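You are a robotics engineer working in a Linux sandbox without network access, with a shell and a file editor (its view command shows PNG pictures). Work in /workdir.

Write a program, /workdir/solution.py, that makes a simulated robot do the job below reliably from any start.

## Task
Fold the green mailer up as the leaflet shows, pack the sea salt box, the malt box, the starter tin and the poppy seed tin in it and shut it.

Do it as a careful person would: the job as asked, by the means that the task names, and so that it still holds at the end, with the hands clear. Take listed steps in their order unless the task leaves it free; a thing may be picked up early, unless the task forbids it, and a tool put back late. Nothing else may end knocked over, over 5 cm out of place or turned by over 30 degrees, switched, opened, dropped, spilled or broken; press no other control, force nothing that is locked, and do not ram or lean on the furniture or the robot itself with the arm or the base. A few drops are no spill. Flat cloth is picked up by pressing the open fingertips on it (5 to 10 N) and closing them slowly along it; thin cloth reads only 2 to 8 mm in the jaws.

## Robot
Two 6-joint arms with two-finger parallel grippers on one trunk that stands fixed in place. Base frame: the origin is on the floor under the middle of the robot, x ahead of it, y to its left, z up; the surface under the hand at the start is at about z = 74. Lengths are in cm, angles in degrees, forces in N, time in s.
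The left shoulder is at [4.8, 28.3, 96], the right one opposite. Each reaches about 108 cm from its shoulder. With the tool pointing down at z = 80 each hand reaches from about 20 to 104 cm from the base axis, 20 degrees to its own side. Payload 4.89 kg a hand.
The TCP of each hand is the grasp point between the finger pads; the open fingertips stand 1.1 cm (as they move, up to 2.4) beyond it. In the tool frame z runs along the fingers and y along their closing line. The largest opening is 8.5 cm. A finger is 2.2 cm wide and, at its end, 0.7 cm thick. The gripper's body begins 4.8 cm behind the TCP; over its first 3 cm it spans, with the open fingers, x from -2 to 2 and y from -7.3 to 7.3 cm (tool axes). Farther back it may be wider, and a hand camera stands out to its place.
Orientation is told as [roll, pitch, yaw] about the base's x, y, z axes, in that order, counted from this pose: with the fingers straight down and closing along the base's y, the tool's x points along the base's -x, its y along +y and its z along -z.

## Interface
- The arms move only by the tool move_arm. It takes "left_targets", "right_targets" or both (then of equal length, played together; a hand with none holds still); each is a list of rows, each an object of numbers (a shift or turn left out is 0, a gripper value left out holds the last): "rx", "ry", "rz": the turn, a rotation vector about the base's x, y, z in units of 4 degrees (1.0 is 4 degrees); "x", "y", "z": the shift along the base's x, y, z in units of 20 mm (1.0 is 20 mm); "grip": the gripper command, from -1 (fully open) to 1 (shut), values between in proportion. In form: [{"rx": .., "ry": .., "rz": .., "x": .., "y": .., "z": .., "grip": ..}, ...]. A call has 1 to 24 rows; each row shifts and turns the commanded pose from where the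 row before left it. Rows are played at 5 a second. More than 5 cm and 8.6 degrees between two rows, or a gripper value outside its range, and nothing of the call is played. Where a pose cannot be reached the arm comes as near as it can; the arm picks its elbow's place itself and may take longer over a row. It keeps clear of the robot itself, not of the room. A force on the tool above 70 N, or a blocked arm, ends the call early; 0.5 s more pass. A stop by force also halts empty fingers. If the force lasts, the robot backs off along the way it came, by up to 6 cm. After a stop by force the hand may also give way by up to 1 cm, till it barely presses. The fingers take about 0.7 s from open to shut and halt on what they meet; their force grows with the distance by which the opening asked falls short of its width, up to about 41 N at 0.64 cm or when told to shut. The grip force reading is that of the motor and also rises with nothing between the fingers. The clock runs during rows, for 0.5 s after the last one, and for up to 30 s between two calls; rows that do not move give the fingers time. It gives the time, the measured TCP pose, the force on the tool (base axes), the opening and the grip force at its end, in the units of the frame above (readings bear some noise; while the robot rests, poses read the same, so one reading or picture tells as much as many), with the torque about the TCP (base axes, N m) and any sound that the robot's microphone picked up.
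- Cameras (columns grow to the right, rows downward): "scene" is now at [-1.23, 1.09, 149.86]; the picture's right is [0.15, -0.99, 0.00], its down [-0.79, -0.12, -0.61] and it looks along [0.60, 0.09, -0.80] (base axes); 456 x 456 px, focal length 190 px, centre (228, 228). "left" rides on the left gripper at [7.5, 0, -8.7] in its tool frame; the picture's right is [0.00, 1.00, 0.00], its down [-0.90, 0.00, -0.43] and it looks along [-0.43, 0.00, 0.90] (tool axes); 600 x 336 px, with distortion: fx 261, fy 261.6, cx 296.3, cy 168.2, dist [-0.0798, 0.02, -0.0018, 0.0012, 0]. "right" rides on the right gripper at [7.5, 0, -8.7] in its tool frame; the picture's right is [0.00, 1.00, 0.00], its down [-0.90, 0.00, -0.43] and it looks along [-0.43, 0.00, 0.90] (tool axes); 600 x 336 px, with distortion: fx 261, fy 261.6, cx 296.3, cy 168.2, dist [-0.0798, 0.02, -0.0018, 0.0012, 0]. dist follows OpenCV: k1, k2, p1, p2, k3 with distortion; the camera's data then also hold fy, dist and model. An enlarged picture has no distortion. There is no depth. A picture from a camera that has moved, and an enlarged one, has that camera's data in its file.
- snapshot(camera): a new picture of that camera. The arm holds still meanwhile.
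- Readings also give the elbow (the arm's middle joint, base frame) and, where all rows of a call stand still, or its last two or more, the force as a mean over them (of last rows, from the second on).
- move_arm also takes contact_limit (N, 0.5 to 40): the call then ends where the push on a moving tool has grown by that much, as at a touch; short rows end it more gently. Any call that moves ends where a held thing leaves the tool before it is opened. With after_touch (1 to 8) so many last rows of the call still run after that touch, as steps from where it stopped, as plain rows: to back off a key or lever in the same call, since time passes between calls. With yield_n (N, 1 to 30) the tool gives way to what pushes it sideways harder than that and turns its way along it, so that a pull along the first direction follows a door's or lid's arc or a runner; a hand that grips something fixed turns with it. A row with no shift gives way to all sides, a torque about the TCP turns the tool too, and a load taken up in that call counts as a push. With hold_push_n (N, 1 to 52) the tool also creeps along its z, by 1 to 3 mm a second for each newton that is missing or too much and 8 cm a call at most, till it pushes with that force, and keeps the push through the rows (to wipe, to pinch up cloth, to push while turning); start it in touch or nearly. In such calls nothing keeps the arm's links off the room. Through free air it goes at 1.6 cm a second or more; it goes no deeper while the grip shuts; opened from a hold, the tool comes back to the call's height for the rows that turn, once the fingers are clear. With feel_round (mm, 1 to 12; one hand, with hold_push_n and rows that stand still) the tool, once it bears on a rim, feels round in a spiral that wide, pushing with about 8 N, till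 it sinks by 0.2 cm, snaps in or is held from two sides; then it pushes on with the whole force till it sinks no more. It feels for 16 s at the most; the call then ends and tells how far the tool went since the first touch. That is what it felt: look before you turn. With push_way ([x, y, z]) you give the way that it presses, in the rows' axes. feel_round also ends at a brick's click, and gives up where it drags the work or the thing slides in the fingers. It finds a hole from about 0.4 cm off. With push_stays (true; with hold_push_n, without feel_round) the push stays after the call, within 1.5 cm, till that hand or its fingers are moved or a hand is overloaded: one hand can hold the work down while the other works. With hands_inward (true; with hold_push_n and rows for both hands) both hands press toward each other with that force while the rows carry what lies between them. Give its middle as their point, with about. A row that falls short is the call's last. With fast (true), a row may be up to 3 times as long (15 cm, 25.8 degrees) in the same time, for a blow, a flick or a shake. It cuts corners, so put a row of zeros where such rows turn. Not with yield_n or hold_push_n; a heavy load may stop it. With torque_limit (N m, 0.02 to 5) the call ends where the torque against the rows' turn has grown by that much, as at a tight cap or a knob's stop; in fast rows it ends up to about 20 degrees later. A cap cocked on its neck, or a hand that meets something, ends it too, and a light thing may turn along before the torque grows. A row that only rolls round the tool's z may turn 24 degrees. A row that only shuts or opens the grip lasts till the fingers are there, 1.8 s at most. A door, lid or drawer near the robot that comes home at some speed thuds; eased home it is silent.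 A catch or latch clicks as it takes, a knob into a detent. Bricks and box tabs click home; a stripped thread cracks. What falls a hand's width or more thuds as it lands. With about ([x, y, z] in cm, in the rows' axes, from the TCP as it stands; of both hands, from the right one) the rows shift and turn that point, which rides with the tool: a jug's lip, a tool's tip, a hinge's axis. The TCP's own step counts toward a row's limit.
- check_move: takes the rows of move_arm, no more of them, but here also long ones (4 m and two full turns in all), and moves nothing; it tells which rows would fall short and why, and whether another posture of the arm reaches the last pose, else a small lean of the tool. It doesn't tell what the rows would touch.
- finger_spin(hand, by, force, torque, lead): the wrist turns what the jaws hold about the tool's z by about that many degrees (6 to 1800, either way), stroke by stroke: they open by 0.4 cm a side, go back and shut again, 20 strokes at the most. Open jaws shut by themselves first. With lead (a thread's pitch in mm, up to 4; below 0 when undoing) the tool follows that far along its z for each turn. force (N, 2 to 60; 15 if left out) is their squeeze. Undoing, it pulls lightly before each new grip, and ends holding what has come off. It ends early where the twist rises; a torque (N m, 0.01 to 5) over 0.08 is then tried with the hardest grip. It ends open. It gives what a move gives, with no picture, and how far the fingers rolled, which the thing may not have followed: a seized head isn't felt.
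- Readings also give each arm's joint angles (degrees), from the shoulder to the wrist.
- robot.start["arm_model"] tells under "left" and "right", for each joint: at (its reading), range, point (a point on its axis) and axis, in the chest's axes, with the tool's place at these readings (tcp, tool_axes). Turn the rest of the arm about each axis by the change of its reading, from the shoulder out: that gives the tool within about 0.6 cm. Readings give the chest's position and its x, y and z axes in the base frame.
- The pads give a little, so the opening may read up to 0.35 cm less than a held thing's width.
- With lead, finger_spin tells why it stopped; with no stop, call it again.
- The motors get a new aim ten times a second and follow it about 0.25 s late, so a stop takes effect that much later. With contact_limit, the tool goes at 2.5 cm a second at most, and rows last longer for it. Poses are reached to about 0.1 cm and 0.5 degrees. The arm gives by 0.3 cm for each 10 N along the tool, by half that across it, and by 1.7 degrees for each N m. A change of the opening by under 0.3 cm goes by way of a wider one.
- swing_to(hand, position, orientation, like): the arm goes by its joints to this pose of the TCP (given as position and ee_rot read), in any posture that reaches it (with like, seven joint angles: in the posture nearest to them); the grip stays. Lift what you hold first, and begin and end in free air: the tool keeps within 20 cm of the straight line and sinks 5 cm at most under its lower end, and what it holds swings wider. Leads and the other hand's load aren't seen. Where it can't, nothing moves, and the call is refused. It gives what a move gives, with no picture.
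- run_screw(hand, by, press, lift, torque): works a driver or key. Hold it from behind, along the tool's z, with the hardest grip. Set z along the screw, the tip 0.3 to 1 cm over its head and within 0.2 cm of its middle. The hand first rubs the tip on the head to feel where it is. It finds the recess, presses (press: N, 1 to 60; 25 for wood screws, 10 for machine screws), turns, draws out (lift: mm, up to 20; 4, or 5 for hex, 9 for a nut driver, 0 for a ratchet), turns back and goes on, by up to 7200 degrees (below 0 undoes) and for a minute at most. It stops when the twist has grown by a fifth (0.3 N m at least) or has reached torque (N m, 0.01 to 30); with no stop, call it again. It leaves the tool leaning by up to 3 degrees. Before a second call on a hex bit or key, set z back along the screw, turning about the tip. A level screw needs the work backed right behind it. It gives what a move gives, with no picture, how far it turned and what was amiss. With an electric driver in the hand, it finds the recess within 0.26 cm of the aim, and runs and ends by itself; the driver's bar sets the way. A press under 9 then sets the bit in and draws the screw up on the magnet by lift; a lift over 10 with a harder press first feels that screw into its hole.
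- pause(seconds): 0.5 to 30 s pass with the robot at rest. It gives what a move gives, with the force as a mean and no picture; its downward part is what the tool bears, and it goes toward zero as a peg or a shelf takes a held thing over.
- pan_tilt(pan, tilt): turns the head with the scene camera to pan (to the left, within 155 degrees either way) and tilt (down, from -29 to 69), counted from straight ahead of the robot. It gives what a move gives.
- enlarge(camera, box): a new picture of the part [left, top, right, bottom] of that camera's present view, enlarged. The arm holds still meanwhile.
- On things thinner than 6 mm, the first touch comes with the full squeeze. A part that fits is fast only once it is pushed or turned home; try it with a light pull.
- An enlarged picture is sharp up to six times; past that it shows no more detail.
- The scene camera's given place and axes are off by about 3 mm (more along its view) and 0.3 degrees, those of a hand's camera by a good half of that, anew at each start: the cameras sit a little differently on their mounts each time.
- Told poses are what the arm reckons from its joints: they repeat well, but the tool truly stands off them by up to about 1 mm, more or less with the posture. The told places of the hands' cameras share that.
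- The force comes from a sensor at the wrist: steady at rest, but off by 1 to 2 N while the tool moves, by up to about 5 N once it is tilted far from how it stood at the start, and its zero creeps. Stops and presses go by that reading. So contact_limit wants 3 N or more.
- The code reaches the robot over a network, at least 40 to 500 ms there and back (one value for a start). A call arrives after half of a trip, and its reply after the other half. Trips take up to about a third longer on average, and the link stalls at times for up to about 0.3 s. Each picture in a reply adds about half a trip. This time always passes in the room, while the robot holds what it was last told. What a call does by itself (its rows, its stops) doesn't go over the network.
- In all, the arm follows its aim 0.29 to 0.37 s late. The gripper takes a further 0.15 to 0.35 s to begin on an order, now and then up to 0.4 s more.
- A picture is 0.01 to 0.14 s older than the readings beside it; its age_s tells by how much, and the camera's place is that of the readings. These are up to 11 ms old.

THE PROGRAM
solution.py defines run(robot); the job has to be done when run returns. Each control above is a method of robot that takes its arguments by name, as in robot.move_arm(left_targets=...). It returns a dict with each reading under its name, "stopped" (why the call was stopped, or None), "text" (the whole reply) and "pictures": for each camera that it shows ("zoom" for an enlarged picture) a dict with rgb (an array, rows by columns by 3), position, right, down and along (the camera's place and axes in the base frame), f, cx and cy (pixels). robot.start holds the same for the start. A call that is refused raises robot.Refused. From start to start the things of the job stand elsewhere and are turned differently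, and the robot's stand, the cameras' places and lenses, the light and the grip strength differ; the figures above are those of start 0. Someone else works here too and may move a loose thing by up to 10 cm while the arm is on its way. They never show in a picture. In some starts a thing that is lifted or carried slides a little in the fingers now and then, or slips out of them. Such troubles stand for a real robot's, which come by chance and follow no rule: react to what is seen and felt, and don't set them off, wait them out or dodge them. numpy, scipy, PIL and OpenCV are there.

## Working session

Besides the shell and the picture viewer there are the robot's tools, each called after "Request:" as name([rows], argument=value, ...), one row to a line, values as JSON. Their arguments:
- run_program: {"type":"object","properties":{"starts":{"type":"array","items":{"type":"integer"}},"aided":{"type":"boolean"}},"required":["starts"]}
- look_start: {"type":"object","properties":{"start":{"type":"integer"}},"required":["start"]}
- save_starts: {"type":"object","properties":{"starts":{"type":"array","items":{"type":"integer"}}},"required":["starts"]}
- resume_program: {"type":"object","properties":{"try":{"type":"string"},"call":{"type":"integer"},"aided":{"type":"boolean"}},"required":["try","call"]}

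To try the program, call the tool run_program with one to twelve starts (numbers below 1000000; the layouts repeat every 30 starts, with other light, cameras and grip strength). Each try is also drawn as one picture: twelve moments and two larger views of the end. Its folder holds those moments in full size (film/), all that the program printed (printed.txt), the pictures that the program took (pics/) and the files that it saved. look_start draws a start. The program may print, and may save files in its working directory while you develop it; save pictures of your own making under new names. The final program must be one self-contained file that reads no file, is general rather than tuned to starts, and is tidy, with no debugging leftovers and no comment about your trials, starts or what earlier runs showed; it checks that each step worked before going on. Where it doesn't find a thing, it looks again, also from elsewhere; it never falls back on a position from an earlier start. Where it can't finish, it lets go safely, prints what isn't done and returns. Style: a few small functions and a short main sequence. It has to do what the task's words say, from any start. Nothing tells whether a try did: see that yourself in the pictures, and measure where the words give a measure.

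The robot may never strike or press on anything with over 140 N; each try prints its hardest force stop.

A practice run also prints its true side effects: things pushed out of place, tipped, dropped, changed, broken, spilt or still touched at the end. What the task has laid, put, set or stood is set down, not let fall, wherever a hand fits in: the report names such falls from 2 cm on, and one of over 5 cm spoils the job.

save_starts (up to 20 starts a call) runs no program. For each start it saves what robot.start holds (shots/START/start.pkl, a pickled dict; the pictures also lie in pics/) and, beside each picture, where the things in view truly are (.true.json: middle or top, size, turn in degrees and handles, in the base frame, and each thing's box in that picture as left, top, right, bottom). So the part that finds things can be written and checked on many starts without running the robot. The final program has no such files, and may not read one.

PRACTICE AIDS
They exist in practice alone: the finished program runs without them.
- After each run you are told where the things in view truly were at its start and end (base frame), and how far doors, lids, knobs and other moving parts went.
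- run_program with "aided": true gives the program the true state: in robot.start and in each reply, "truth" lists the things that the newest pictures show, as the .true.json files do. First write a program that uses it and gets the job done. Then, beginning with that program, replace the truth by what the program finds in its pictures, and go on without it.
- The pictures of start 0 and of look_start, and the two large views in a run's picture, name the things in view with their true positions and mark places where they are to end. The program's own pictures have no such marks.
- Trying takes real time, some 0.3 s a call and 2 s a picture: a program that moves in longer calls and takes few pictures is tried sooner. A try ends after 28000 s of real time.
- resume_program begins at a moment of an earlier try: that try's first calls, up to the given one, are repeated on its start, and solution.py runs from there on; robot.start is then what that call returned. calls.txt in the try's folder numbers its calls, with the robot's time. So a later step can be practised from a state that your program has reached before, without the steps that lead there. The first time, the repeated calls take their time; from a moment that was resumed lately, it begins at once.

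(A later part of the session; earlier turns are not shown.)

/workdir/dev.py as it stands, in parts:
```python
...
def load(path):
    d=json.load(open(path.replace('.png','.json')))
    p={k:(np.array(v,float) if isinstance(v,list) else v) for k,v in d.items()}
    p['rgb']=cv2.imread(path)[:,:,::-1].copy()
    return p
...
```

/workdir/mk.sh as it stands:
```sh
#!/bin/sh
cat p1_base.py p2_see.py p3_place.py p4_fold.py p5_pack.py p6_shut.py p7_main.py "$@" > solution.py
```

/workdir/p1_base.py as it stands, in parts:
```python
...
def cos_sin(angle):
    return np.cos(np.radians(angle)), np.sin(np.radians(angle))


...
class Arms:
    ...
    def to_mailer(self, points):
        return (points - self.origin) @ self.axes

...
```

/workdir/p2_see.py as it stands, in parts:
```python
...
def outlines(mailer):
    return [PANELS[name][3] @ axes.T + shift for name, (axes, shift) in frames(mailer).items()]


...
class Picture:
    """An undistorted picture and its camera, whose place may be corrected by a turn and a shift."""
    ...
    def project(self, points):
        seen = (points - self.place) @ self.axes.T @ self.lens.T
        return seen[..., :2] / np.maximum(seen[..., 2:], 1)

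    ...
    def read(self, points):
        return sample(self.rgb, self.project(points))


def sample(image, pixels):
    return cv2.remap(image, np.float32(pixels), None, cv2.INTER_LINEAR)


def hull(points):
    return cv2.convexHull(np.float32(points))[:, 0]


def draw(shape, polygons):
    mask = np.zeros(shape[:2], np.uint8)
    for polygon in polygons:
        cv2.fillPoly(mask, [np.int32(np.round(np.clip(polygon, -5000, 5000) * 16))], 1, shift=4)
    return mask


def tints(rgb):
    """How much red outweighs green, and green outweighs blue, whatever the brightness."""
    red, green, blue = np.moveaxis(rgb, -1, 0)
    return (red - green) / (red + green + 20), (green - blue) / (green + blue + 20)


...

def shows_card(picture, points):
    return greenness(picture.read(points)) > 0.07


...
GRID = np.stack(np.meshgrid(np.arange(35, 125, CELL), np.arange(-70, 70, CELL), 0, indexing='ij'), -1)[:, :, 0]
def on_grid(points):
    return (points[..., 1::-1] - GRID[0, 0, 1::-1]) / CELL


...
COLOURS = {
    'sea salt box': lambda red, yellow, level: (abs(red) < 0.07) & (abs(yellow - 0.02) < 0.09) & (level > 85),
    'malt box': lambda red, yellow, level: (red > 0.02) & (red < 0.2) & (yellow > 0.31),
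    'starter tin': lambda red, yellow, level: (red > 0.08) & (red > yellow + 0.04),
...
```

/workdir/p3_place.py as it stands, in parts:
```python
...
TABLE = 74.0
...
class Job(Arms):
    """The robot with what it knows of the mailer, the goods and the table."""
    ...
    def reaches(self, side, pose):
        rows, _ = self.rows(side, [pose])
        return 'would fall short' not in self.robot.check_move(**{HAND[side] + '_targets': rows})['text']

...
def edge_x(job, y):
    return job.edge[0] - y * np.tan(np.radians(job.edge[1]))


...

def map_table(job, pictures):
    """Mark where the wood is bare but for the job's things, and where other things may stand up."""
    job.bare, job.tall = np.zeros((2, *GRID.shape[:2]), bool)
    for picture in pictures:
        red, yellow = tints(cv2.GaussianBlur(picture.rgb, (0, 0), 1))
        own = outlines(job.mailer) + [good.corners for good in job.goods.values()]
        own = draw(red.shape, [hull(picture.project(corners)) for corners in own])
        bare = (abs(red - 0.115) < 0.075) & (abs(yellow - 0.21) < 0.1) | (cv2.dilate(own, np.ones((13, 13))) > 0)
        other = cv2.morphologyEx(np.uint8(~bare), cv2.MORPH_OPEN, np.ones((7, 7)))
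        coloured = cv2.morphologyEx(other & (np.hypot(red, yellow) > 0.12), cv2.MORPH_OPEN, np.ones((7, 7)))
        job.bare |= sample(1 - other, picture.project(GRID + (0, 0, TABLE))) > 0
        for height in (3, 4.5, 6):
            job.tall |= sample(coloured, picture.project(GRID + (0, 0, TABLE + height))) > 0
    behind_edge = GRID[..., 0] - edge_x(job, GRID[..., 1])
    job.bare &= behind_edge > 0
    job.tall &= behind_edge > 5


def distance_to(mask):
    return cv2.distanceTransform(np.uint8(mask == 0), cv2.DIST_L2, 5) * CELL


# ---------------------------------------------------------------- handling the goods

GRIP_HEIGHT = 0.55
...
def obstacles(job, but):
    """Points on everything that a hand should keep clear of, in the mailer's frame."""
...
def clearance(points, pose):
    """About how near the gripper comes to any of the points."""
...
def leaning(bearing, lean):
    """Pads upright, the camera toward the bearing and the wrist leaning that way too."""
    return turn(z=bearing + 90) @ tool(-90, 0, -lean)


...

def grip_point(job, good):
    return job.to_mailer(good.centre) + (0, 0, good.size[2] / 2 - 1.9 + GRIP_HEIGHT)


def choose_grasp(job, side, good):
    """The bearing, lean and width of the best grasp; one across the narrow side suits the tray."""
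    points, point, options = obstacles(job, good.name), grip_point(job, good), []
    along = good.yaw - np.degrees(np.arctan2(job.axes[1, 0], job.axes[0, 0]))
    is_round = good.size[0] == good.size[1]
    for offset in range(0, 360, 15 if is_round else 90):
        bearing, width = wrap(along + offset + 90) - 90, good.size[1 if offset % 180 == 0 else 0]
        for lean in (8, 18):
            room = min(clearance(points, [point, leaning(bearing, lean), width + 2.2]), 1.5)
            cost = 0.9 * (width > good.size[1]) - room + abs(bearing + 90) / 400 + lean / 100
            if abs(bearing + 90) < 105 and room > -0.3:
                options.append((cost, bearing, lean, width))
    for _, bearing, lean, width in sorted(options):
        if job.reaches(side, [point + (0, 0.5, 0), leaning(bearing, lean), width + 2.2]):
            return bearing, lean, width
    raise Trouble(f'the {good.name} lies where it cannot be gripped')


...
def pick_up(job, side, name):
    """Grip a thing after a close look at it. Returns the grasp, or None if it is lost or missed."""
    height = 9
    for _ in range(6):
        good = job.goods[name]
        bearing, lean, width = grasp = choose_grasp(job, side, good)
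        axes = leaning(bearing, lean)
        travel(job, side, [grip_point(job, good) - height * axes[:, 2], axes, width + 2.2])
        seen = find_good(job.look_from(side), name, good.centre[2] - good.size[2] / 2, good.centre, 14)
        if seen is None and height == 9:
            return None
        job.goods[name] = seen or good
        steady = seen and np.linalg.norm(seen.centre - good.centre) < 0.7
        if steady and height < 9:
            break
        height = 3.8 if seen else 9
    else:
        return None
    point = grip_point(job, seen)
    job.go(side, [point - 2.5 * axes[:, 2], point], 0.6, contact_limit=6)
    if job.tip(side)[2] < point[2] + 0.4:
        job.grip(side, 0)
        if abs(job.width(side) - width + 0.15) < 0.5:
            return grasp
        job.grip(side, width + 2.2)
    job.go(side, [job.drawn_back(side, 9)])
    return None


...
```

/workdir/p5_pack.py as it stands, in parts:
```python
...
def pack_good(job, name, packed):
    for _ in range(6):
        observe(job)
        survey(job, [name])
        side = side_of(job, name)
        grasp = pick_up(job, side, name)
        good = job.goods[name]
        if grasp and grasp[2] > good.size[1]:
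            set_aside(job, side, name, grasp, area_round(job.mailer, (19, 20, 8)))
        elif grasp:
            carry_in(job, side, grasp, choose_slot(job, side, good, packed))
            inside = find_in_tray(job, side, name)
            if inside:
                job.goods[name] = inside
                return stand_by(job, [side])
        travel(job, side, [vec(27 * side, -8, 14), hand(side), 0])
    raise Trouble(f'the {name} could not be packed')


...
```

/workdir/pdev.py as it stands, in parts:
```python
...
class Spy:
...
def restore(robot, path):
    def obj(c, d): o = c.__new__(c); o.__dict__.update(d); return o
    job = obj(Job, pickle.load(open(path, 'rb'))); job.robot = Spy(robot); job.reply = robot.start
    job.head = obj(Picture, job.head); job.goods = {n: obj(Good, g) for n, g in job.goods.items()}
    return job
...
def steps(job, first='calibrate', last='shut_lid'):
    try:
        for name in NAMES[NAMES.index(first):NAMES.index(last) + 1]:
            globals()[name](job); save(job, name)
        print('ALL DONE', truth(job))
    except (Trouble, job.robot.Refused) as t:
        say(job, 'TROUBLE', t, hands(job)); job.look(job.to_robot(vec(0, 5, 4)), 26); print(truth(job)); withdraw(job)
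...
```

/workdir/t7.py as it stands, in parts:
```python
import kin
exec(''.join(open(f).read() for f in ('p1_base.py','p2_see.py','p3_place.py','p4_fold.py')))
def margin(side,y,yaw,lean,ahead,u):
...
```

```bash
cd /workdir && python3 - <<'E'
s=open('p3_place.py').read()
old=s[s.index("def map_table"):s.index("def distance_to")]
new='''def map_table(job, pictures):
    """Mark where the wood is bare but for the job's things, and where other things may stand up.

    Any coloured patch may stand up, unless it is printed on white paper.
    """
    job.bare, job.tall = np.zeros((2, *GRID.shape[:2]), bool)
    for picture in pictures:
        rgb = cv2.GaussianBlur(picture.rgb, (0, 0), 1)
        red, yellow = tints(rgb)
        own = outlines(job.mailer) + [good.corners for good in job.goods.values()]
        own = cv2.dilate(draw(red.shape, [hull(picture.project(corners)) for corners in own]), np.ones((13, 13))) > 0
        other = without_specks(~(own | (abs(red - 0.115) < 0.075) & (abs(yellow - 0.21) < 0.1)))
        white = without_specks(other & is_white(red, yellow, rgb[..., 1] - 60))
        coloured = without_specks(other & (np.hypot(red, yellow) > 0.12) & without_specks(~white, 61))
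        job.bare |= sample(np.uint8(~other), picture.project(GRID + (0, 0, TABLE))) > 0
        for height in (3, 4.5, 6):
            job.tall |= sample(np.uint8(coloured), picture.project(GRID + (0, 0, TABLE + height))) > 0
    behind_edge = GRID[..., 0] - edge_x(job, GRID[..., 1])
    job.bare &= behind_edge > 0
    job.tall &= behind_edge > 5


'''
s=s.replace(old,new)
open('p3_place.py','w').write(s)
s=open('p2_see.py').read()
s=s.replace('''def shows_card(''','''def is_white(red, yellow, level):
    return (abs(red) < 0.07) & (abs(yellow - 0.02) < 0.09) & (level > 85)


def shows_card(''')
s=s.replace("""    'sea salt box': lambda red, yellow, level: (abs(red) < 0.07) & (abs(yellow - 0.02) < 0.09) & (level > 85),
""","""    'sea salt box': is_white,
""")
s=s.replace('''def tints(rgb):''','''def without_specks(mask, size=7):
    return cv2.morphologyEx(np.uint8(mask), cv2.MORPH_OPEN, np.ones((size, size))) > 0


def tints(rgb):''')
open('p2_see.py','w').write(s)
E
cat > t8.py <<'E'
exec(''.join(open(f).read() for f in ('p1_base.py','p2_see.py','p3_place.py','p4_fold.py','p5_pack.py','p6_shut.py','p7_main.py','pdev.py')))
import sys,json,glob
from builtins import print
class R: start=None; Refused=Exception
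def pic(f,corr):
    d=json.load(open(f[:-3]+'json')); d['rgb']=cv2.imread(f)[...,::-1]; return Picture(d,corr)
def drawmap(job):
    im=np.zeros((*GRID.shape[:2],3),np.uint8); im[job.bare]=(120,120,120); im[job.tall]=(0,0,255)
    for g in job.goods.values(): im[draw(GRID.shape,[hull(on_grid(g.corners))])>0]=(0,255,255)
    im[draw(GRID.shape,[on_grid(c) for c in outlines(job.mailer)])>0]=(0,160,0)
    return cv2.resize(im[::-1,::-1][:140],None,fx=2,fy=2,interpolation=0)
if __name__=='__main__':
    ims=[]
    for run in sys.argv[1:]:
        job=restore(R,run+'/job_place_blank.pkl')
        n=int(re.search(r'#(\d+) SAVED place_blank',open(run+'/log.txt').read()).group(1))
        calls=[l.split()[3] for l in open(run+'/calls.txt') if l[0].isdigit()]
        k=sum(c=='enlarge' for c in calls[:n]); fs=sorted(glob.glob(run+'/pics/*zoom.png'))[k-2:k]
        map_table(job,[pic(f,job.correction) for f in fs]); ims.append(drawmap(job))
    while len(ims)%3: ims.append(ims[0]*0)
    cv2.imwrite('/tmp/m.png',np.vstack([np.hstack(ims[i:i+3]) for i in range(0,len(ims),3)]))
E
head -3 runs/066_start1/calls.txt; python3 t8.py runs/066_start[1-6]
```

```text
1 0.1 s snapshot
2 2.5 s move_arm
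3 2.9 s enlarge
```

View /tmp/m.png

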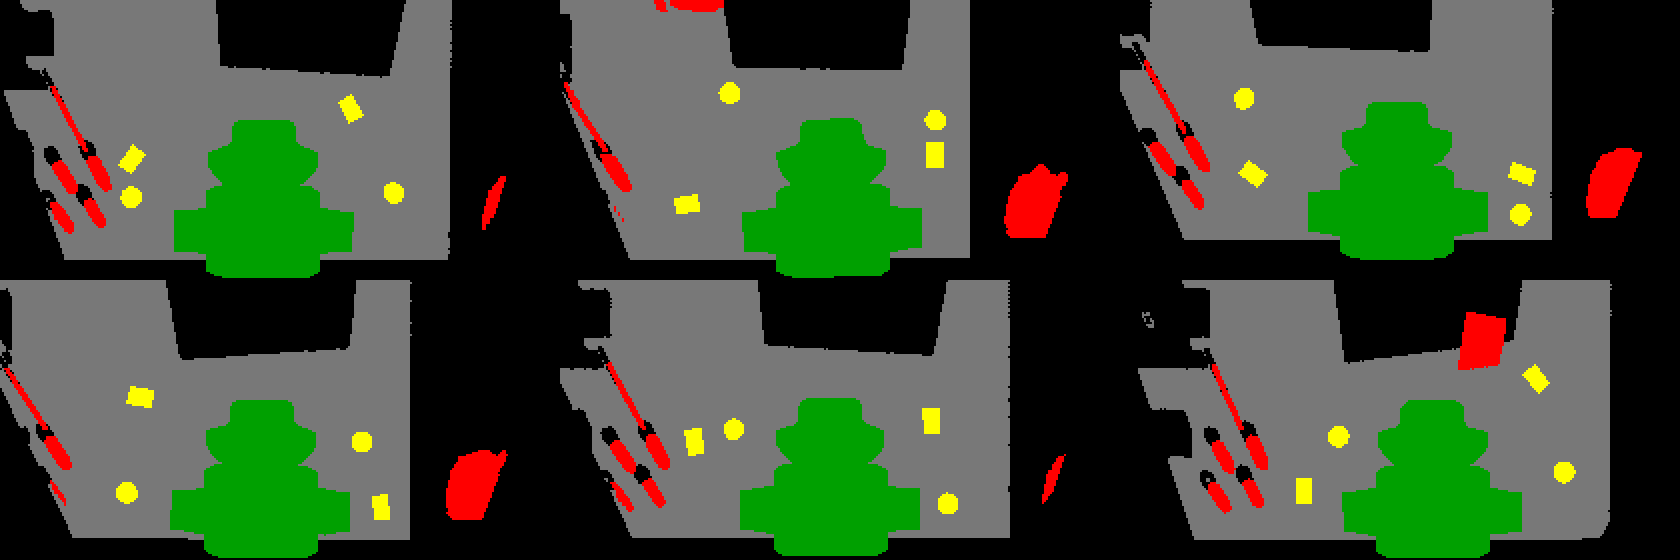

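```bash
cd /workdir && sed -i 's/white = without_specks(other \& is_white(red, yellow, rgb\[..., 1\] - 60))/white = without_specks(other \& is_white(red, yellow, rgb[..., 1]), 3)/' p3_place.py && python3 t8.py runs/066_start[1-6]
```

```text
(no output)
```

View /tmp/m.png

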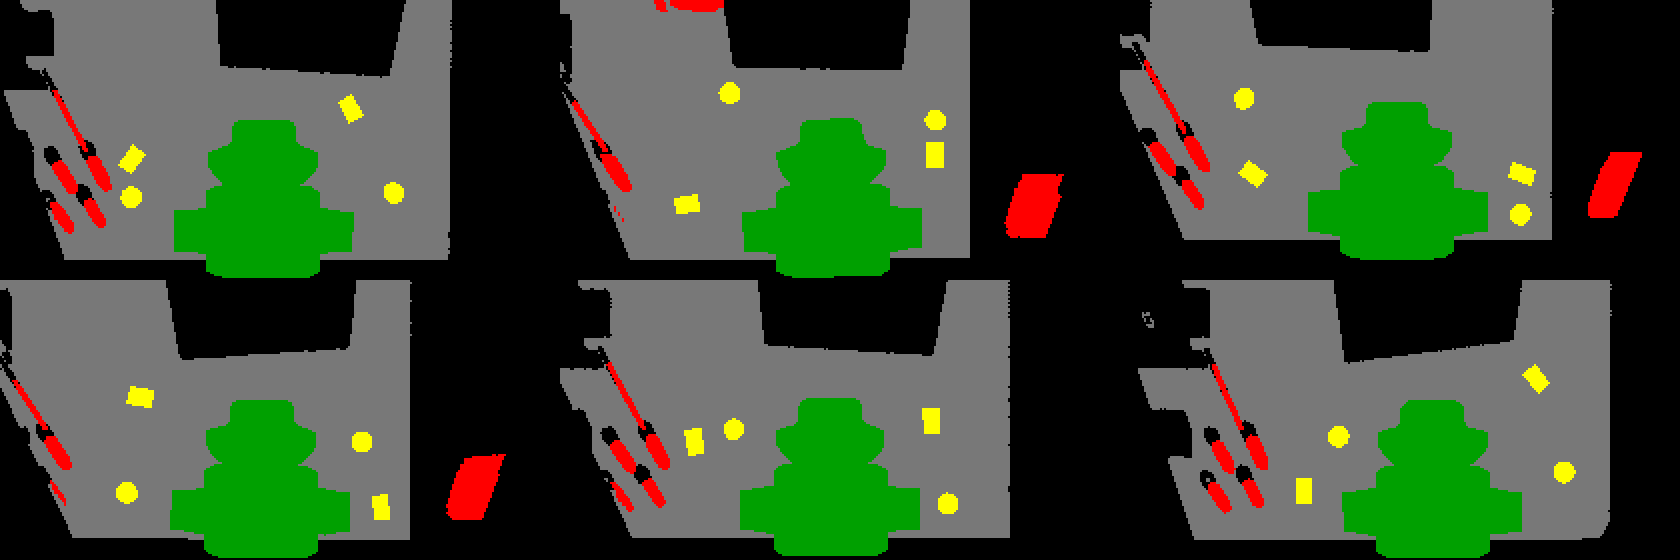

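```bash
cd /workdir && python3 - <<'E'
s=open('p3_place.py').read()
s=s.replace('''def grip_point(job, good):
    return job.to_mailer(good.centre) + (0, 0, good.size[2] / 2 - 1.9 + GRIP_HEIGHT)
''','''def grip_point(job, good, lean):
    """Where the fingertips take a thing: low, but clear of the table."""
    height = max(GRIP_HEIGHT, 0.25 + 1.1 * cos_sin(lean)[1])
    return job.to_mailer(good.centre) + (0, 0, good.size[2] / 2 - 1.9 + height)
''')
s=s.replace('''    points, point, options = obstacles(job, good.name), grip_point(job, good), []
''','''    points, options = obstacles(job, good.name), []
''')
s=s.replace('''        for lean in (8, 18):
            room = min(clearance(points, [point, leaning(bearing, lean), width + 2.2]), 1.5)
            cost = 0.9 * (width > good.size[1]) - room + abs(bearing + 90) / 400 + lean / 100
''','''        for lean in (8, 18, 28, 38):
            room = min(clearance(points, [grip_point(job, good, lean), leaning(bearing, lean), width + 2.2]), 1.5)
            cost = 0.9 * (not suits_tray(good, lean, width)) - room + abs(bearing + 90) / 400 + lean / 100
''')
s=s.replace('''        if job.reaches(side, [point + (0, 0.5, 0), leaning(bearing, lean), width + 2.2]):''',
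'''        if job.reaches(side, [grip_point(job, good, lean) + (0, 1, 0), leaning(bearing, lean), width + 2.2]):''')
s=s.replace('''def choose_grasp(job, side, good):
    """The bearing, lean and width of the best grasp; one across the narrow side suits the tray."""
''','''def suits_tray(good, lean, width):
    return lean < 20 and width == good.size[1]


def choose_grasp(job, side, good):
    """The bearing, lean and width of the best grasp."""
''')
s=s.replace("[grip_point(job, good) - height","[grip_point(job, good, lean) - height").replace("point = grip_point(job, seen)","point = grip_point(job, seen, lean)")
open('p3_place.py','w').write(s)
s=open('p5_pack.py').read()
s=s.replace("if grasp and grasp[2] > good.size[1]:","if grasp and not suits_tray(good, *grasp[1:]):")
open('p5_pack.py','w').write(s)
E
grep -n "grip_point" p*.py; cat > main.py <<'E'
def run(robot):
    steps(Job(Spy(robot)))
E
./mk.sh; python3 -c "import solution"
```

```text
p3_place.py:174:def grip_point(job, good, lean):
p3_place.py:192:            room = min(clearance(points, [grip_point(job, good, lean), leaning(bearing, lean), width + 2.2]), 1.5)
p3_place.py:197:        if job.reaches(side, [grip_point(job, good, lean) + (0, 1, 0), leaning(bearing, lean), width + 2.2]):
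p3_place.py:221:        travel(job, side, [grip_point(job, good, lean) - height * axes[:, 2], axes, width + 2.2])
p3_place.py:232:    point = grip_point(job, seen, lean)
```

```bash
cd /workdir && ./mk.sh pdev.py main.py
```

```text
(no output)
```

Request:
run_program(starts=[1,2,4,7,8,9], aided=true)

```text
start 1: the program ran to its end; ended at 547 s after 285 calls; force stops 0; side effects: none; picture: runs/074_start1/film.png
truly, at the start (base frame, cm): green mailer middle [76.0, 1.8, 74.1], turned -56.0 degrees; sea salt box middle [84.5, 37.1, 74.9], turned 141.0 degrees; green mailer inside top [76.4, 2.0, 74.3], turned -56.0 degrees; malt box middle [97.6, -17.8, 74.9], turned 30.0 degrees; starter tin middle [74.8, 37.0, 74.9], turned 115.0 degrees; poppy seed tin middle [76.0, -28.5, 74.9], turned 123.0 degrees; green mailer front wall middle [69.0, -3.0, 74.1], turned to 0.0 degrees (shut 90.0, open 0.0); green mailer right front ear middle [75.5, -12.3, 74.1], turned to -0.0 degrees (shut 90.0, open 0.0); green mailer left inner wall middle [65.3, 17.6, 74.1], turned to 0.0 degrees (shut 90.0, open 0.0); green mailer left wall top middle [67.2, 14.8, 74.1], turned to 0.0 degrees (shut 90.0, open 0.0); green mailer left front ear middle [62.8, 6.5, 74.1], turned to -0.0 degrees (shut 90.0, open 0.0); blue handle middle [70.9, 46.0, 77.0], turned 0.0 degrees; green mailer left outer wall middle [69.1, 12.0, 74.1], turned to -0.0 degrees (shut 90.0, open 0.0); green mailer right outer wall middle [83.0, -8.5, 74.1], turned to -0.0 degrees (shut 90.0, open 0.0); green mailer right wall top middle [84.8, -11.3, 74.1], turned to 0.0 degrees (shut 90.0, open 0.0); green mailer left back ear middle [76.6, 15.8, 74.1], turned to 0.0 degrees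 (shut 90.0, open 0.0)
truly, at the end (base frame, cm): green mailer middle [73.8, 3.7, 74.1], turned -96.0 degrees; sea salt box middle [75.4, 6.9, 75.2], turned 172.0 degrees; green mailer inside top [74.2, 3.7, 74.3], turned -96.0 degrees; malt box middle [74.2, 0.7, 75.2], turned -5.0 degrees; starter tin middle [75.4, 7.2, 77.1], turned 76.0 degrees; blue handle middle [70.9, 46.0, 77.0], turned 0.0 degrees; green mailer left wall top middle [74.8, 12.7, 80.2], turned to 93.9 degrees (shut 90.0, open 0.0); green mailer right wall top middle [72.9, -5.3, 80.3], turned to 81.2 degrees (shut 90.0, open 0.0); red handle middle [80.9, 45.0, 77.0], turned 0.0 degrees; green mailer left front ear middle [71.5, 13.0, 77.3], turned to 89.4 degrees (shut 90.0, open 0.0); green mailer right front ear middle [69.6, -4.9, 77.3], turned to 89.4 degrees (shut 90.0, open 0.0); green mailer left outer wall middle [74.9, 13.0, 77.2], turned to 89.6 degrees (shut 90.0, open 0.0); green mailer right outer wall middle [72.8, -5.6, 77.2], turned to 89.6 degrees (shut 90.0, open 0.0); green mailer left inner wall middle [74.8, 12.3, 77.2], turned to 85.5 degrees (shut 90.0, open 0.0); green mailer left lid wing middle [74.8, 11.9, 77.8], turned to 89.0 degrees (shut 90.0, open 0.0); green mailer right inner wall middle [72.9, -4.9, 77.4], turned to 98.0 degrees (shut 90.0, open 0.0)
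truly, parts that move: green mailer front wall turns from 90 (shut) to 0 (open) degrees: 0 at the start, -2.9 to 90 on the way, 84.7 at the end; green mailer right front ear turns from 90 (shut) to 0 (open) degrees: -0 at the start, -0 to 167.1 on the way, 89.4 at the end; green mailer left inner wall turns from 90 (shut) to 0 (open) degrees: 0 at the start, 0 to 109.2 on the way, 85.5 at the end; green mailer left wall top turns from 90 (shut) to 0 (open) degrees: 0 at the start, 0 to 98.8 on the way, 93.9 at the end; green mailer left front ear turns from 90 (shut) to 0 (open) degrees: -0 at the start, -0 to 165.4 on the way, 89.4 at the end; green mailer left outer wall turns from 90 (shut) to 0 (open) degrees: -0 at the start, -0 to 90.3 on the way, 89.6 at the end; green mailer right outer wall turns from 90 (shut) to 0 (open) degrees: -0 at the start, -0 to 90.3 on the way, 89.6 at the end; green mailer right wall top turns from 90 (shut) to 0 (open) degrees: 0 at the start, -0.5 to 99.1 on the way, 81.2 at the end
ALL DONE err [0.02 0.14] 0.2 | BW=91 FW=85 LBE=90 LFE=89 LIW=86 LLW=89 LOW=90 LWT=94 LID=91 RBE=90 RFE=89 RIW=98 RLW=103 ROW=90 RWT=81 TF=88

start 2: the program ran to its end; ended at 373 s after 185 calls; force stops 0; side effects: kit box left front ear is still touched; kit box right side is still touched; kit box right inner is still touched; picture: runs/074_start2/film.png
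truly, at the start (base frame, cm): green mailer middle [72.8, 5.4, 74.1], turned -79.0 degrees; sea salt box middle [73.7, 37.6, 74.9], turned 98.0 degrees; green mailer inside top [73.2, 5.5, 74.3], turned -79.0 degrees; malt box middle [90.5, -14.4, 74.9], turned -1.0 degrees; starter tin middle [101.1, 27.1, 74.9], turned -136.0 degrees; poppy seed tin middle [94.5, -24.4, 74.9], turned 23.0 degrees; green mailer left inner wall middle [69.1, 24.2, 74.1], turned to 0.0 degrees (shut 90.0, open 0.0); green mailer left wall top middle [69.7, 20.9, 74.1], turned to 0.0 degrees (shut 90.0, open 0.0); green mailer left outer wall middle [70.4, 17.6, 74.1], turned to -0.0 degrees (shut 90.0, open 0.0); green mailer left back ear middle [78.7, 18.2, 74.1], turned to 0.0 degrees (shut 90.0, open 0.0); green mailer left front ear middle [62.4, 14.9, 74.1], turned to -0.0 degrees (shut 90.0, open 0.0); green mailer left lid wing middle [87.2, 18.9, 74.1], turned to 0.0 degrees (shut 90.0, open 0.0); blue handle middle [70.9, 56.0, 77.0], turned 0.0 degrees; red handle middle [80.9, 55.0, 77.0], turned 0.0 degrees; green mailer back wall middle [81.1, 7.1, 74.1], turned to -0.0 degrees (shut 90.0, open 0.0); green mailer front wall middle [64.6, 3.8, 74.1], turned to 0.0 degrees (shut 90.0, open 0.0)
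truly, at the end (base frame, cm): green mailer middle [70.6, -0.5, 93.7], turned -90.0 degrees; sea salt box middle [73.7, 37.6, 74.9], turned 98.0 degrees; green mailer inside top [71.0, -0.4, 93.9], turned -90.0 degrees; malt box middle [85.9, -24.2, 74.9], turned 0.0 degrees; starter tin middle [101.1, 27.1, 74.9], turned -136.0 degrees; poppy seed tin middle [94.5, -24.4, 74.9], turned 23.0 degrees; green mailer right inner wall middle [70.7, -7.7, 98.0], turned to 109.1 degrees (shut 90.0, open 0.0); green mailer right outer wall middle [70.7, -9.7, 97.1], turned to 89.2 degrees (shut 90.0, open 0.0); green mailer left front ear middle [66.6, 9.2, 96.8], turned to 75.9 degrees (shut 90.0, open 0.0); green mailer right wall top middle [70.7, -9.5, 100.4], turned to 39.1 degrees (shut 90.0, open 0.0); green mailer right back ear middle [74.6, -9.3, 97.4], turned to 89.2 degrees (shut 90.0, open 0.0); green mailer right front ear middle [66.8, -9.4, 97.4], turned to 89.2 degrees (shut 90.0, open 0.0); green mailer left outer wall middle [70.5, 11.9, 93.4], turned to 0.5 degrees (shut 90.0, open 0.0); green mailer left back ear middle [74.5, 9.0, 96.9], turned to 81.5 degrees (shut 90.0, open 0.0); green mailer front wall middle [64.4, -0.4, 96.6], turned to 75.1 degrees (shut 90.0, open 0.0); green mailer back wall middle [76.9, -0.3, 96.6], turned to 73.3 degrees (shut 90.0, open 0.0)
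truly, parts that move: green mailer left inner wall turns from 90 (shut) to 0 (open) degrees: 0 at the start, 0 to 0 on the way, -0 at the end; green mailer left wall top turns from 90 (shut) to 0 (open) degrees: 0 at the start, 0 to 0 on the way, -0 at the end; green mailer left outer wall turns from 90 (shut) to 0 (open) degrees: -0 at the start, -0 to 7.1 on the way, 0.5 at the end; green mailer left back ear turns from 90 (shut) to 0 (open) degrees: 0 at the start, -63.5 to 158.3 on the way, 81.5 at the end; green mailer left front ear turns from 90 (shut) to 0 (open) degrees: -0 at the start, -0 to 167.3 on the way, 75.9 at the end; green mailer left lid wing turns from 90 (shut) to 0 (open) degrees: 0 at the start, 0 to 0 on the way, 0 at the end; green mailer back wall turns from 90 (shut) to 0 (open) degrees: -0 at the start, -0.3 to 159.2 on the way, 73.3 at the end; green mailer front wall turns from 90 (shut) to 0 (open) degrees: 0 at the start, -3 to 90 on the way, 75.1 at the end
363s #180 TROUBLE a hand did not get to its place l[-4.9 -5.7 3.6] F[-1 -1 1] w0.3 r[8.5 0.2 1.9] F[-5 -1 21] w2.2

start 4: the program ran to its end; ended at 519 s after 282 calls; force stops 0; side effects: none; picture: runs/074_start4/film.png
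truly, at the start (base frame, cm): green mailer middle [75.7, 7.0, 74.1], turned -95.0 degrees; sea salt box middle [95.3, 34.7, 74.9], turned -99.0 degrees; green mailer inside top [76.1, 7.0, 74.3], turned -95.0 degrees; malt box middle [67.9, -25.3, 74.9], turned -175.0 degrees; starter tin middle [71.2, 38.0, 74.9], turned 126.0 degrees; poppy seed tin middle [83.9, -13.9, 74.9], turned -163.0 degrees; blue handle middle [70.9, 56.0, 77.0], turned 0.0 degrees; green mailer left front ear middle [68.5, 19.1, 74.1], turned to -0.0 degrees (shut 90.0, open 0.0); green mailer left inner wall middle [77.4, 26.1, 74.1], turned to 0.0 degrees (shut 90.0, open 0.0); green mailer left wall top middle [77.1, 22.8, 74.1], turned to 0.0 degrees (shut 90.0, open 0.0); red handle middle [80.9, 55.0, 77.0], turned 0.0 degrees; green mailer left outer wall middle [76.8, 19.4, 74.1], turned to -0.0 degrees (shut 90.0, open 0.0); yellow handle middle [69.9, 64.5, 77.0], turned 0.0 degrees; green mailer right front ear middle [66.4, -3.5, 74.1], turned to -0.0 degrees (shut 90.0, open 0.0); green mailer right inner wall middle [74.0, -12.0, 74.1], turned to 0.0 degrees (shut 90.0, open 0.0); green mailer right wall top middle [74.3, -8.7, 74.1], turned to 0.0 degrees (shut 90.0, open 0.0)
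truly, at the end (base frame, cm): green mailer middle [73.4, 5.1, 74.1], turned -94.0 degrees; sea salt box middle [74.1, 8.2, 75.2], turned 177.0 degrees; green mailer inside top [73.8, 5.1, 74.3], turned -94.0 degrees; malt box middle [73.9, 2.0, 75.2], turned 178.0 degrees; starter tin middle [73.9, 8.6, 77.1], turned 123.0 degrees; poppy seed tin middle [73.6, 1.6, 77.1], turned -171.0 degrees; green mailer tuck flap middle [69.9, 5.4, 88.4], turned to 62.5 degrees (shut 90.0, open 0.0); green mailer lid middle [75.6, 5.0, 84.5], turned to 34.4 degrees (shut 90.0, open 0.0); green mailer left lid wing middle [74.3, 13.4, 83.2], turned to 86.8 degrees (shut 90.0, open 0.0); green mailer right lid wing middle [73.3, -2.5, 83.3], turned to 103.5 degrees (shut 90.0, open 0.0); green mailer right wall top middle [72.8, -3.9, 80.3], turned to 81.0 degrees (shut 90.0, open 0.0); green mailer left wall top middle [73.9, 14.1, 80.3], turned to 81.1 degrees (shut 90.0, open 0.0); green mailer right front ear middle [69.4, -3.6, 77.3], turned to 89.5 degrees (shut 90.0, open 0.0); green mailer right outer wall middle [72.8, -4.2, 77.2], turned to 89.6 degrees (shut 90.0, open 0.0); green mailer right inner wall middle [72.8, -3.5, 77.4], turned to 98.2 degrees (shut 90.0, open 0.0); green mailer left inner wall middle [73.9, 13.8, 77.4], turned to 98.1 degrees (shut 90.0, open 0.0)
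truly, parts that move: green mailer left front ear turns from 90 (shut) to 0 (open) degrees: -0 at the start, -0 to 166.2 on the way, 89.5 at the end; green mailer left inner wall turns from 90 (shut) to 0 (open) degrees: 0 at the start, 0 to 109.4 on the way, 98.1 at the end; green mailer left wall top turns from 90 (shut) to 0 (open) degrees: 0 at the start, 0 to 81.1 on the way, 81.1 at the end; green mailer left outer wall turns from 90 (shut) to 0 (open) degrees: -0 at the start, -0 to 90.3 on the way, 89.6 at the end; green mailer right front ear turns from 90 (shut) to 0 (open) degrees: -0 at the start, -0 to 165.8 on the way, 89.5 at the end; green mailer right inner wall turns from 90 (shut) to 0 (open) degrees: 0 at the start, 0 to 109.5 on the way, 98.2 at the end; green mailer right wall top turns from 90 (shut) to 0 (open) degrees: 0 at the start, -0.5 to 98.7 on the way, 81 at the end; green mailer left back ear turns from 90 (shut) to 0 (open) degrees: 0 at the start, -69.3 to 161.4 on the way, 89.5 at the end
509s #277 TROUBLE a hand was stopped: stopped in row 2 (right hand): the arm was blocked (forearm on something outside); the commanded pose is now the measured one l[-1.1 -1.2 11.1] F[-2 0 2] w0.0 r[6.1 0.6 9.3] F[1 -1 -2] w1.6

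start 7: the program ran to its end; ended at 468 s after 229 calls; force stops 0; side effects: none; picture: runs/074_start7/film.png
truly, at the start (base frame, cm): green mailer middle [78.5, 11.4, 74.1], turned -117.0 degrees; sea salt box middle [91.3, 43.8, 74.9], turned -17.0 degrees; green mailer inside top [78.8, 11.3, 74.3], turned -117.0 degrees; malt box middle [67.2, -19.8, 74.9], turned 90.0 degrees; starter tin middle [76.7, 36.1, 74.9], turned -172.0 degrees; poppy seed tin middle [76.6, -14.9, 74.9], turned 115.0 degrees; green mailer left front ear middle [76.1, 25.3, 74.1], turned to -0.0 degrees (shut 90.0, open 0.0); green mailer front wall middle [70.9, 15.2, 74.1], turned to 0.0 degrees (shut 90.0, open 0.0); green mailer right front ear middle [66.0, 5.0, 74.1], turned to -0.0 degrees (shut 90.0, open 0.0); blue handle middle [70.9, 56.0, 77.0], turned 0.0 degrees; green mailer left outer wall middle [84.0, 22.5, 74.1], turned to -0.0 degrees (shut 90.0, open 0.0); green mailer left wall top middle [85.5, 25.6, 74.1], turned to 0.0 degrees (shut 90.0, open 0.0); green mailer left inner wall middle [87.0, 28.5, 74.1], turned to 0.0 degrees (shut 90.0, open 0.0); green mailer right inner wall middle [69.9, -5.7, 74.1], turned to 0.0 degrees (shut 90.0, open 0.0); green mailer right wall top middle [71.4, -2.7, 74.1], turned to 0.0 degrees (shut 90.0, open 0.0); green mailer right outer wall middle [72.9, 0.3, 74.1], turned to -0.0 degrees (shut 90.0, open 0.0)
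truly, at the end (base frame, cm): green mailer middle [72.8, -0.1, 74.1], turned -90.0 degrees; sea salt box middle [91.3, 43.8, 74.9], turned -17.0 degrees; green mailer inside top [73.2, -0.1, 74.3], turned -90.0 degrees; malt box middle [81.9, -27.0, 74.9], turned 180.0 degrees; starter tin middle [76.7, 36.1, 74.9], turned -172.0 degrees; poppy seed tin middle [64.6, -27.9, 74.9], turned 111.0 degrees; green mailer tuck flap middle [77.5, -0.1, 93.4], turned to 1.0 degrees (shut 90.0, open 0.0); green mailer right lid wing middle [77.8, -10.6, 85.5], turned to 1.0 degrees (shut 90.0, open 0.0); green mailer lid middle [77.9, -0.1, 85.5], turned to 0.9 degrees (shut 90.0, open 0.0); green mailer right wall top middle [72.8, -9.2, 80.3], turned to 80.8 degrees (shut 90.0, open 0.0); green mailer right front ear middle [69.4, -9.2, 77.3], turned to 89.5 degrees (shut 90.0, open 0.0); green mailer right inner wall middle [72.8, -8.8, 77.4], turned to 98.4 degrees (shut 90.0, open 0.0); green mailer right outer wall middle [72.8, -9.5, 77.2], turned to 89.6 degrees (shut 90.0, open 0.0); green mailer front wall middle [67.0, -0.1, 77.1], turned to 82.9 degrees (shut 90.0, open 0.0); green mailer right back ear middle [75.7, -9.2, 77.0], turned to 89.5 degrees (shut 90.0, open 0.0); green mailer left lid wing middle [77.8, 10.3, 85.5], turned to 1.1 degrees (shut 90.0, open 0.0)
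truly, parts that move: green mailer left front ear turns from 90 (shut) to 0 (open) degrees: -0 at the start, -0 to 169.6 on the way, 86.9 at the end; green mailer front wall turns from 90 (shut) to 0 (open) degrees: 0 at the start, -2.9 to 89.7 on the way, 82.9 at the end; green mailer right front ear turns from 90 (shut) to 0 (open) degrees: -0 at the start, -0 to 166.2 on the way, 89.5 at the end; green mailer left outer wall turns from 90 (shut) to 0 (open) degrees: -0 at the start, -0 to 90.4 on the way, 48.7 at the end; green mailer left wall top turns from 90 (shut) to 0 (open) degrees: 0 at the start, 0 to 99.3 on the way, 54.2 at the end; green mailer left inner wall turns from 90 (shut) to 0 (open) degrees: 0 at the start, 0 to 106.7 on the way, 62.9 at the end; green mailer right inner wall turns from 90 (shut) to 0 (open) degrees: 0 at the start, 0 to 109.5 on the way, 98.4 at the end; green mailer right wall top turns from 90 (shut) to 0 (open) degrees: 0 at the start, -0.5 to 99.3 on the way, 80.8 at the end
459s #224 TROUBLE the tabs of the left wall did not lock l[-22.1 0.1 8.9] F[-2 0 1] w0.0 r[5.0 -5.5 3.5] F[-1 -0 0] w0.3

start 8: the program ran to its end; ended at 436 s after 191 calls; force stops 0; side effects: none; picture: runs/074_start8/film.png
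truly, at the start (base frame, cm): green mailer middle [80.4, -3.9, 74.1], turned -169.0 degrees; sea salt box middle [74.1, 32.6, 74.9], turned -142.0 degrees; green mailer inside top [80.5, -4.3, 74.3], turned -169.0 degrees; malt box middle [65.5, -22.2, 74.9], turned -44.0 degrees; starter tin middle [65.8, 34.2, 74.9], turned 65.0 degrees; poppy seed tin middle [66.6, -30.8, 74.9], turned -8.0 degrees; green mailer right lid wing middle [73.3, -22.4, 74.1], turned to 0.0 degrees (shut 90.0, open 0.0); green mailer right back ear middle [70.8, -14.2, 74.1], turned to 0.0 degrees (shut 90.0, open 0.0); green mailer tuck flap middle [85.0, -28.2, 74.1], turned to -0.0 degrees (shut 90.0, open 0.0); green mailer right front ear middle [67.7, 2.1, 74.1], turned to -0.0 degrees (shut 90.0, open 0.0); green mailer lid middle [83.5, -20.4, 74.1], turned to -0.0 degrees (shut 90.0, open 0.0); green mailer right inner wall middle [61.6, -7.5, 74.1], turned to -0.0 degrees (shut 90.0, open 0.0); green mailer right wall top middle [64.9, -6.9, 74.1], turned to -0.0 degrees (shut 90.0, open 0.0); green mailer right outer wall middle [68.2, -6.3, 74.1], turned to -0.0 degrees (shut 90.0, open 0.0); green mailer back wall middle [82.0, -12.3, 74.1], turned to -0.0 degrees (shut 90.0, open 0.0); blue handle middle [70.9, 46.0, 77.0], turned 0.0 degrees
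truly, at the end (base frame, cm): green mailer middle [66.9, -5.3, 91.0], turned -73.0 degrees; sea salt box middle [74.1, 32.6, 74.9], turned -142.0 degrees; green mailer inside top [67.3, -5.3, 90.8], turned -73.0 degrees; malt box middle [73.8, -37.1, 74.9], turned -1.0 degrees; starter tin middle [65.8, 34.2, 74.9], turned 65.0 degrees; poppy seed tin middle [66.6, -30.8, 74.9], turned -8.0 degrees; green mailer right outer wall middle [71.4, -12.7, 95.8], turned to 89.2 degrees (shut 90.0, open 0.0); green mailer right inner wall middle [71.6, -10.2, 96.0], turned to 110.6 degrees (shut 90.0, open 0.0); green mailer right front ear middle [68.7, -12.1, 98.7], turned to 89.2 degrees (shut 90.0, open 0.0); green mailer right wall top middle [73.5, -11.2, 98.0], turned to 32.9 degrees (shut 90.0, open 0.0); green mailer left front ear middle [63.8, 4.4, 93.3], turned to 87.7 degrees (shut 90.0, open 0.0); green mailer right back ear middle [74.8, -12.2, 93.1], turned to 89.1 degrees (shut 90.0, open 0.0); green mailer front wall middle [64.2, -4.1, 97.2], turned to 73.5 degrees (shut 90.0, open 0.0); green mailer left back ear middle [69.8, 4.6, 87.6], turned to 82.7 degrees (shut 90.0, open 0.0); green mailer left outer wall middle [63.6, 6.0, 87.3], turned to 0.1 degrees (shut 90.0, open 0.0); green mailer back wall middle [73.5, -4.2, 88.4], turned to 68.0 degrees (shut 90.0, open 0.0)
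truly, parts that move: green mailer right lid wing turns from 90 (shut) to 0 (open) degrees: 0 at the start, 0 to 108.5 on the way, 58.4 at the end; green mailer right back ear turns from 90 (shut) to 0 (open) degrees: 0 at the start, -72.4 to 158.9 on the way, 89.1 at the end; green mailer tuck flap turns from 90 (shut) to 0 (open) degrees: -0 at the start, -0 to 2.1 on the way, 1.3 at the end; green mailer right front ear turns from 90 (shut) to 0 (open) degrees: -0 at the start, -0 to 166.6 on the way, 89.2 at the end; green mailer lid turns from 90 (shut) to 0 (open) degrees: -0 at the start, -0.2 to 7.2 on the way, -0.2 at the end; green mailer right inner wall turns from 90 (shut) to 0 (open) degrees: -0 at the start, -0 to 116.5 on the way, 110.6 at the end; green mailer right wall top turns from 90 (shut) to 0 (open) degrees: -0 at the start, -0 to 47.2 on the way, 32.9 at the end; green mailer right outer wall turns from 90 (shut) to 0 (open) degrees: -0 at the start, -0 to 90.4 on the way, 89.2 at the end
424s #186 TROUBLE a hand did not get to its place l[-5.1 -5.7 3.5] F[9 1 -1] w0.3 r[8.0 0.2 2.1] F[-16 -4 24] w2.8

start 9: the program ran to its end; ended at 719 s after 321 calls; force stops 0; side effects: none; picture: runs/074_start9/film.png
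truly, at the start (base frame, cm): green mailer middle [72.9, 5.7, 74.1], turned -61.0 degrees; sea salt box middle [90.5, 36.5, 74.9], turned -110.0 degrees; green mailer inside top [73.3, 5.9, 74.3], turned -61.0 degrees; malt box middle [90.0, -38.2, 74.9], turned -147.0 degrees; starter tin middle [72.8, 36.9, 74.9], turned 60.0 degrees; poppy seed tin middle [75.4, -20.0, 74.9], turned -71.0 degrees; blue handle middle [70.9, 46.0, 77.0], turned 0.0 degrees; red handle middle [80.9, 45.0, 77.0], turned 0.0 degrees; yellow handle middle [69.9, 54.5, 77.0], turned 0.0 degrees; green handle middle [79.9, 53.5, 77.0], turned 0.0 degrees; carrying post middle [91.4, 51.0, 80.8], turned -90.0 degrees; green mailer left inner wall middle [63.7, 22.4, 74.1], turned to 0.0 degrees (shut 90.0, open 0.0); green mailer left back ear middle [74.7, 19.7, 74.1], turned to 0.0 degrees (shut 90.0, open 0.0); green mailer left wall top middle [65.3, 19.5, 74.1], turned to 0.0 degrees (shut 90.0, open 0.0); green mailer left lid wing middle [82.6, 22.9, 74.1], turned to 0.0 degrees (shut 90.0, open 0.0); green mailer left outer wall middle [66.9, 16.5, 74.1], turned to -0.0 degrees (shut 90.0, open 0.0)
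truly, at the end (base frame, cm): green mailer middle [73.3, 1.7, 74.1], turned -94.0 degrees; sea salt box middle [73.7, 5.0, 75.2], turned 176.0 degrees; green mailer inside top [73.7, 1.7, 74.3], turned -94.0 degrees; malt box middle [73.6, -1.2, 75.2], turned 176.0 degrees; starter tin middle [74.1, 5.1, 77.1], turned -8.0 degrees; poppy seed tin middle [73.5, -1.7, 77.1], turned -79.0 degrees; blue handle middle [70.9, 46.0, 77.0], turned 0.0 degrees; green mailer left wall top middle [74.0, 10.7, 80.3], turned to 80.9 degrees (shut 90.0, open 0.0); green mailer right wall top middle [72.6, -7.3, 80.3], turned to 81.9 degrees (shut 90.0, open 0.0); green mailer left front ear middle [70.6, 11.0, 77.3], turned to 89.5 degrees (shut 90.0, open 0.0); green mailer right front ear middle [69.2, -7.0, 77.3], turned to 89.6 degrees (shut 90.0, open 0.0); green mailer left outer wall middle [74.1, 11.0, 77.2], turned to 89.6 degrees (shut 90.0, open 0.0); green mailer right outer wall middle [72.6, -7.6, 77.2], turned to 89.6 degrees (shut 90.0, open 0.0); green mailer left inner wall middle [74.0, 10.3, 77.4], turned to 98.3 degrees (shut 90.0, open 0.0); green mailer left lid wing middle [74.1, 9.9, 77.8], turned to 89.0 degrees (shut 90.0, open 0.0); green mailer right inner wall middle [72.7, -6.9, 77.3], turned to 97.4 degrees (shut 90.0, open 0.0)
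truly, parts that move: green mailer left inner wall turns from 90 (shut) to 0 (open) degrees: 0 at the start, 0 to 109.8 on the way, 98.3 at the end; green mailer left back ear turns from 90 (shut) to 0 (open) degrees: 0 at the start, -58.3 to 159.4 on the way, 89.5 at the end; green mailer left wall top turns from 90 (shut) to 0 (open) degrees: 0 at the start, 0 to 98.1 on the way, 80.9 at the end; green mailer left lid wing turns from 90 (shut) to 0 (open) degrees: 0 at the start, 0 to 159.1 on the way, 89 at the end; green mailer left outer wall turns from 90 (shut) to 0 (open) degrees: -0 at the start, -0 to 90.2 on the way, 89.6 at the end; green mailer back wall turns from 90 (shut) to 0 (open) degrees: -0 at the start, -0.3 to 157.5 on the way, 91.3 at the end; green mailer lid turns from 90 (shut) to 0 (open) degrees: -0 at the start, -5.4 to 91.3 on the way, 91.3 at the end; green mailer left front ear turns from 90 (shut) to 0 (open) degrees: -0 at the start, -0 to 169.5 on the way, 89.5 at the end
ALL DONE err [0.16 0.04] -1.1 | BW=91 FW=83 LBE=90 LFE=90 LIW=98 LLW=89 LOW=90 LWT=81 LID=91 RBE=90 RFE=90 RIW=97 RLW=103 ROW=90 RWT=82 TF=88
```

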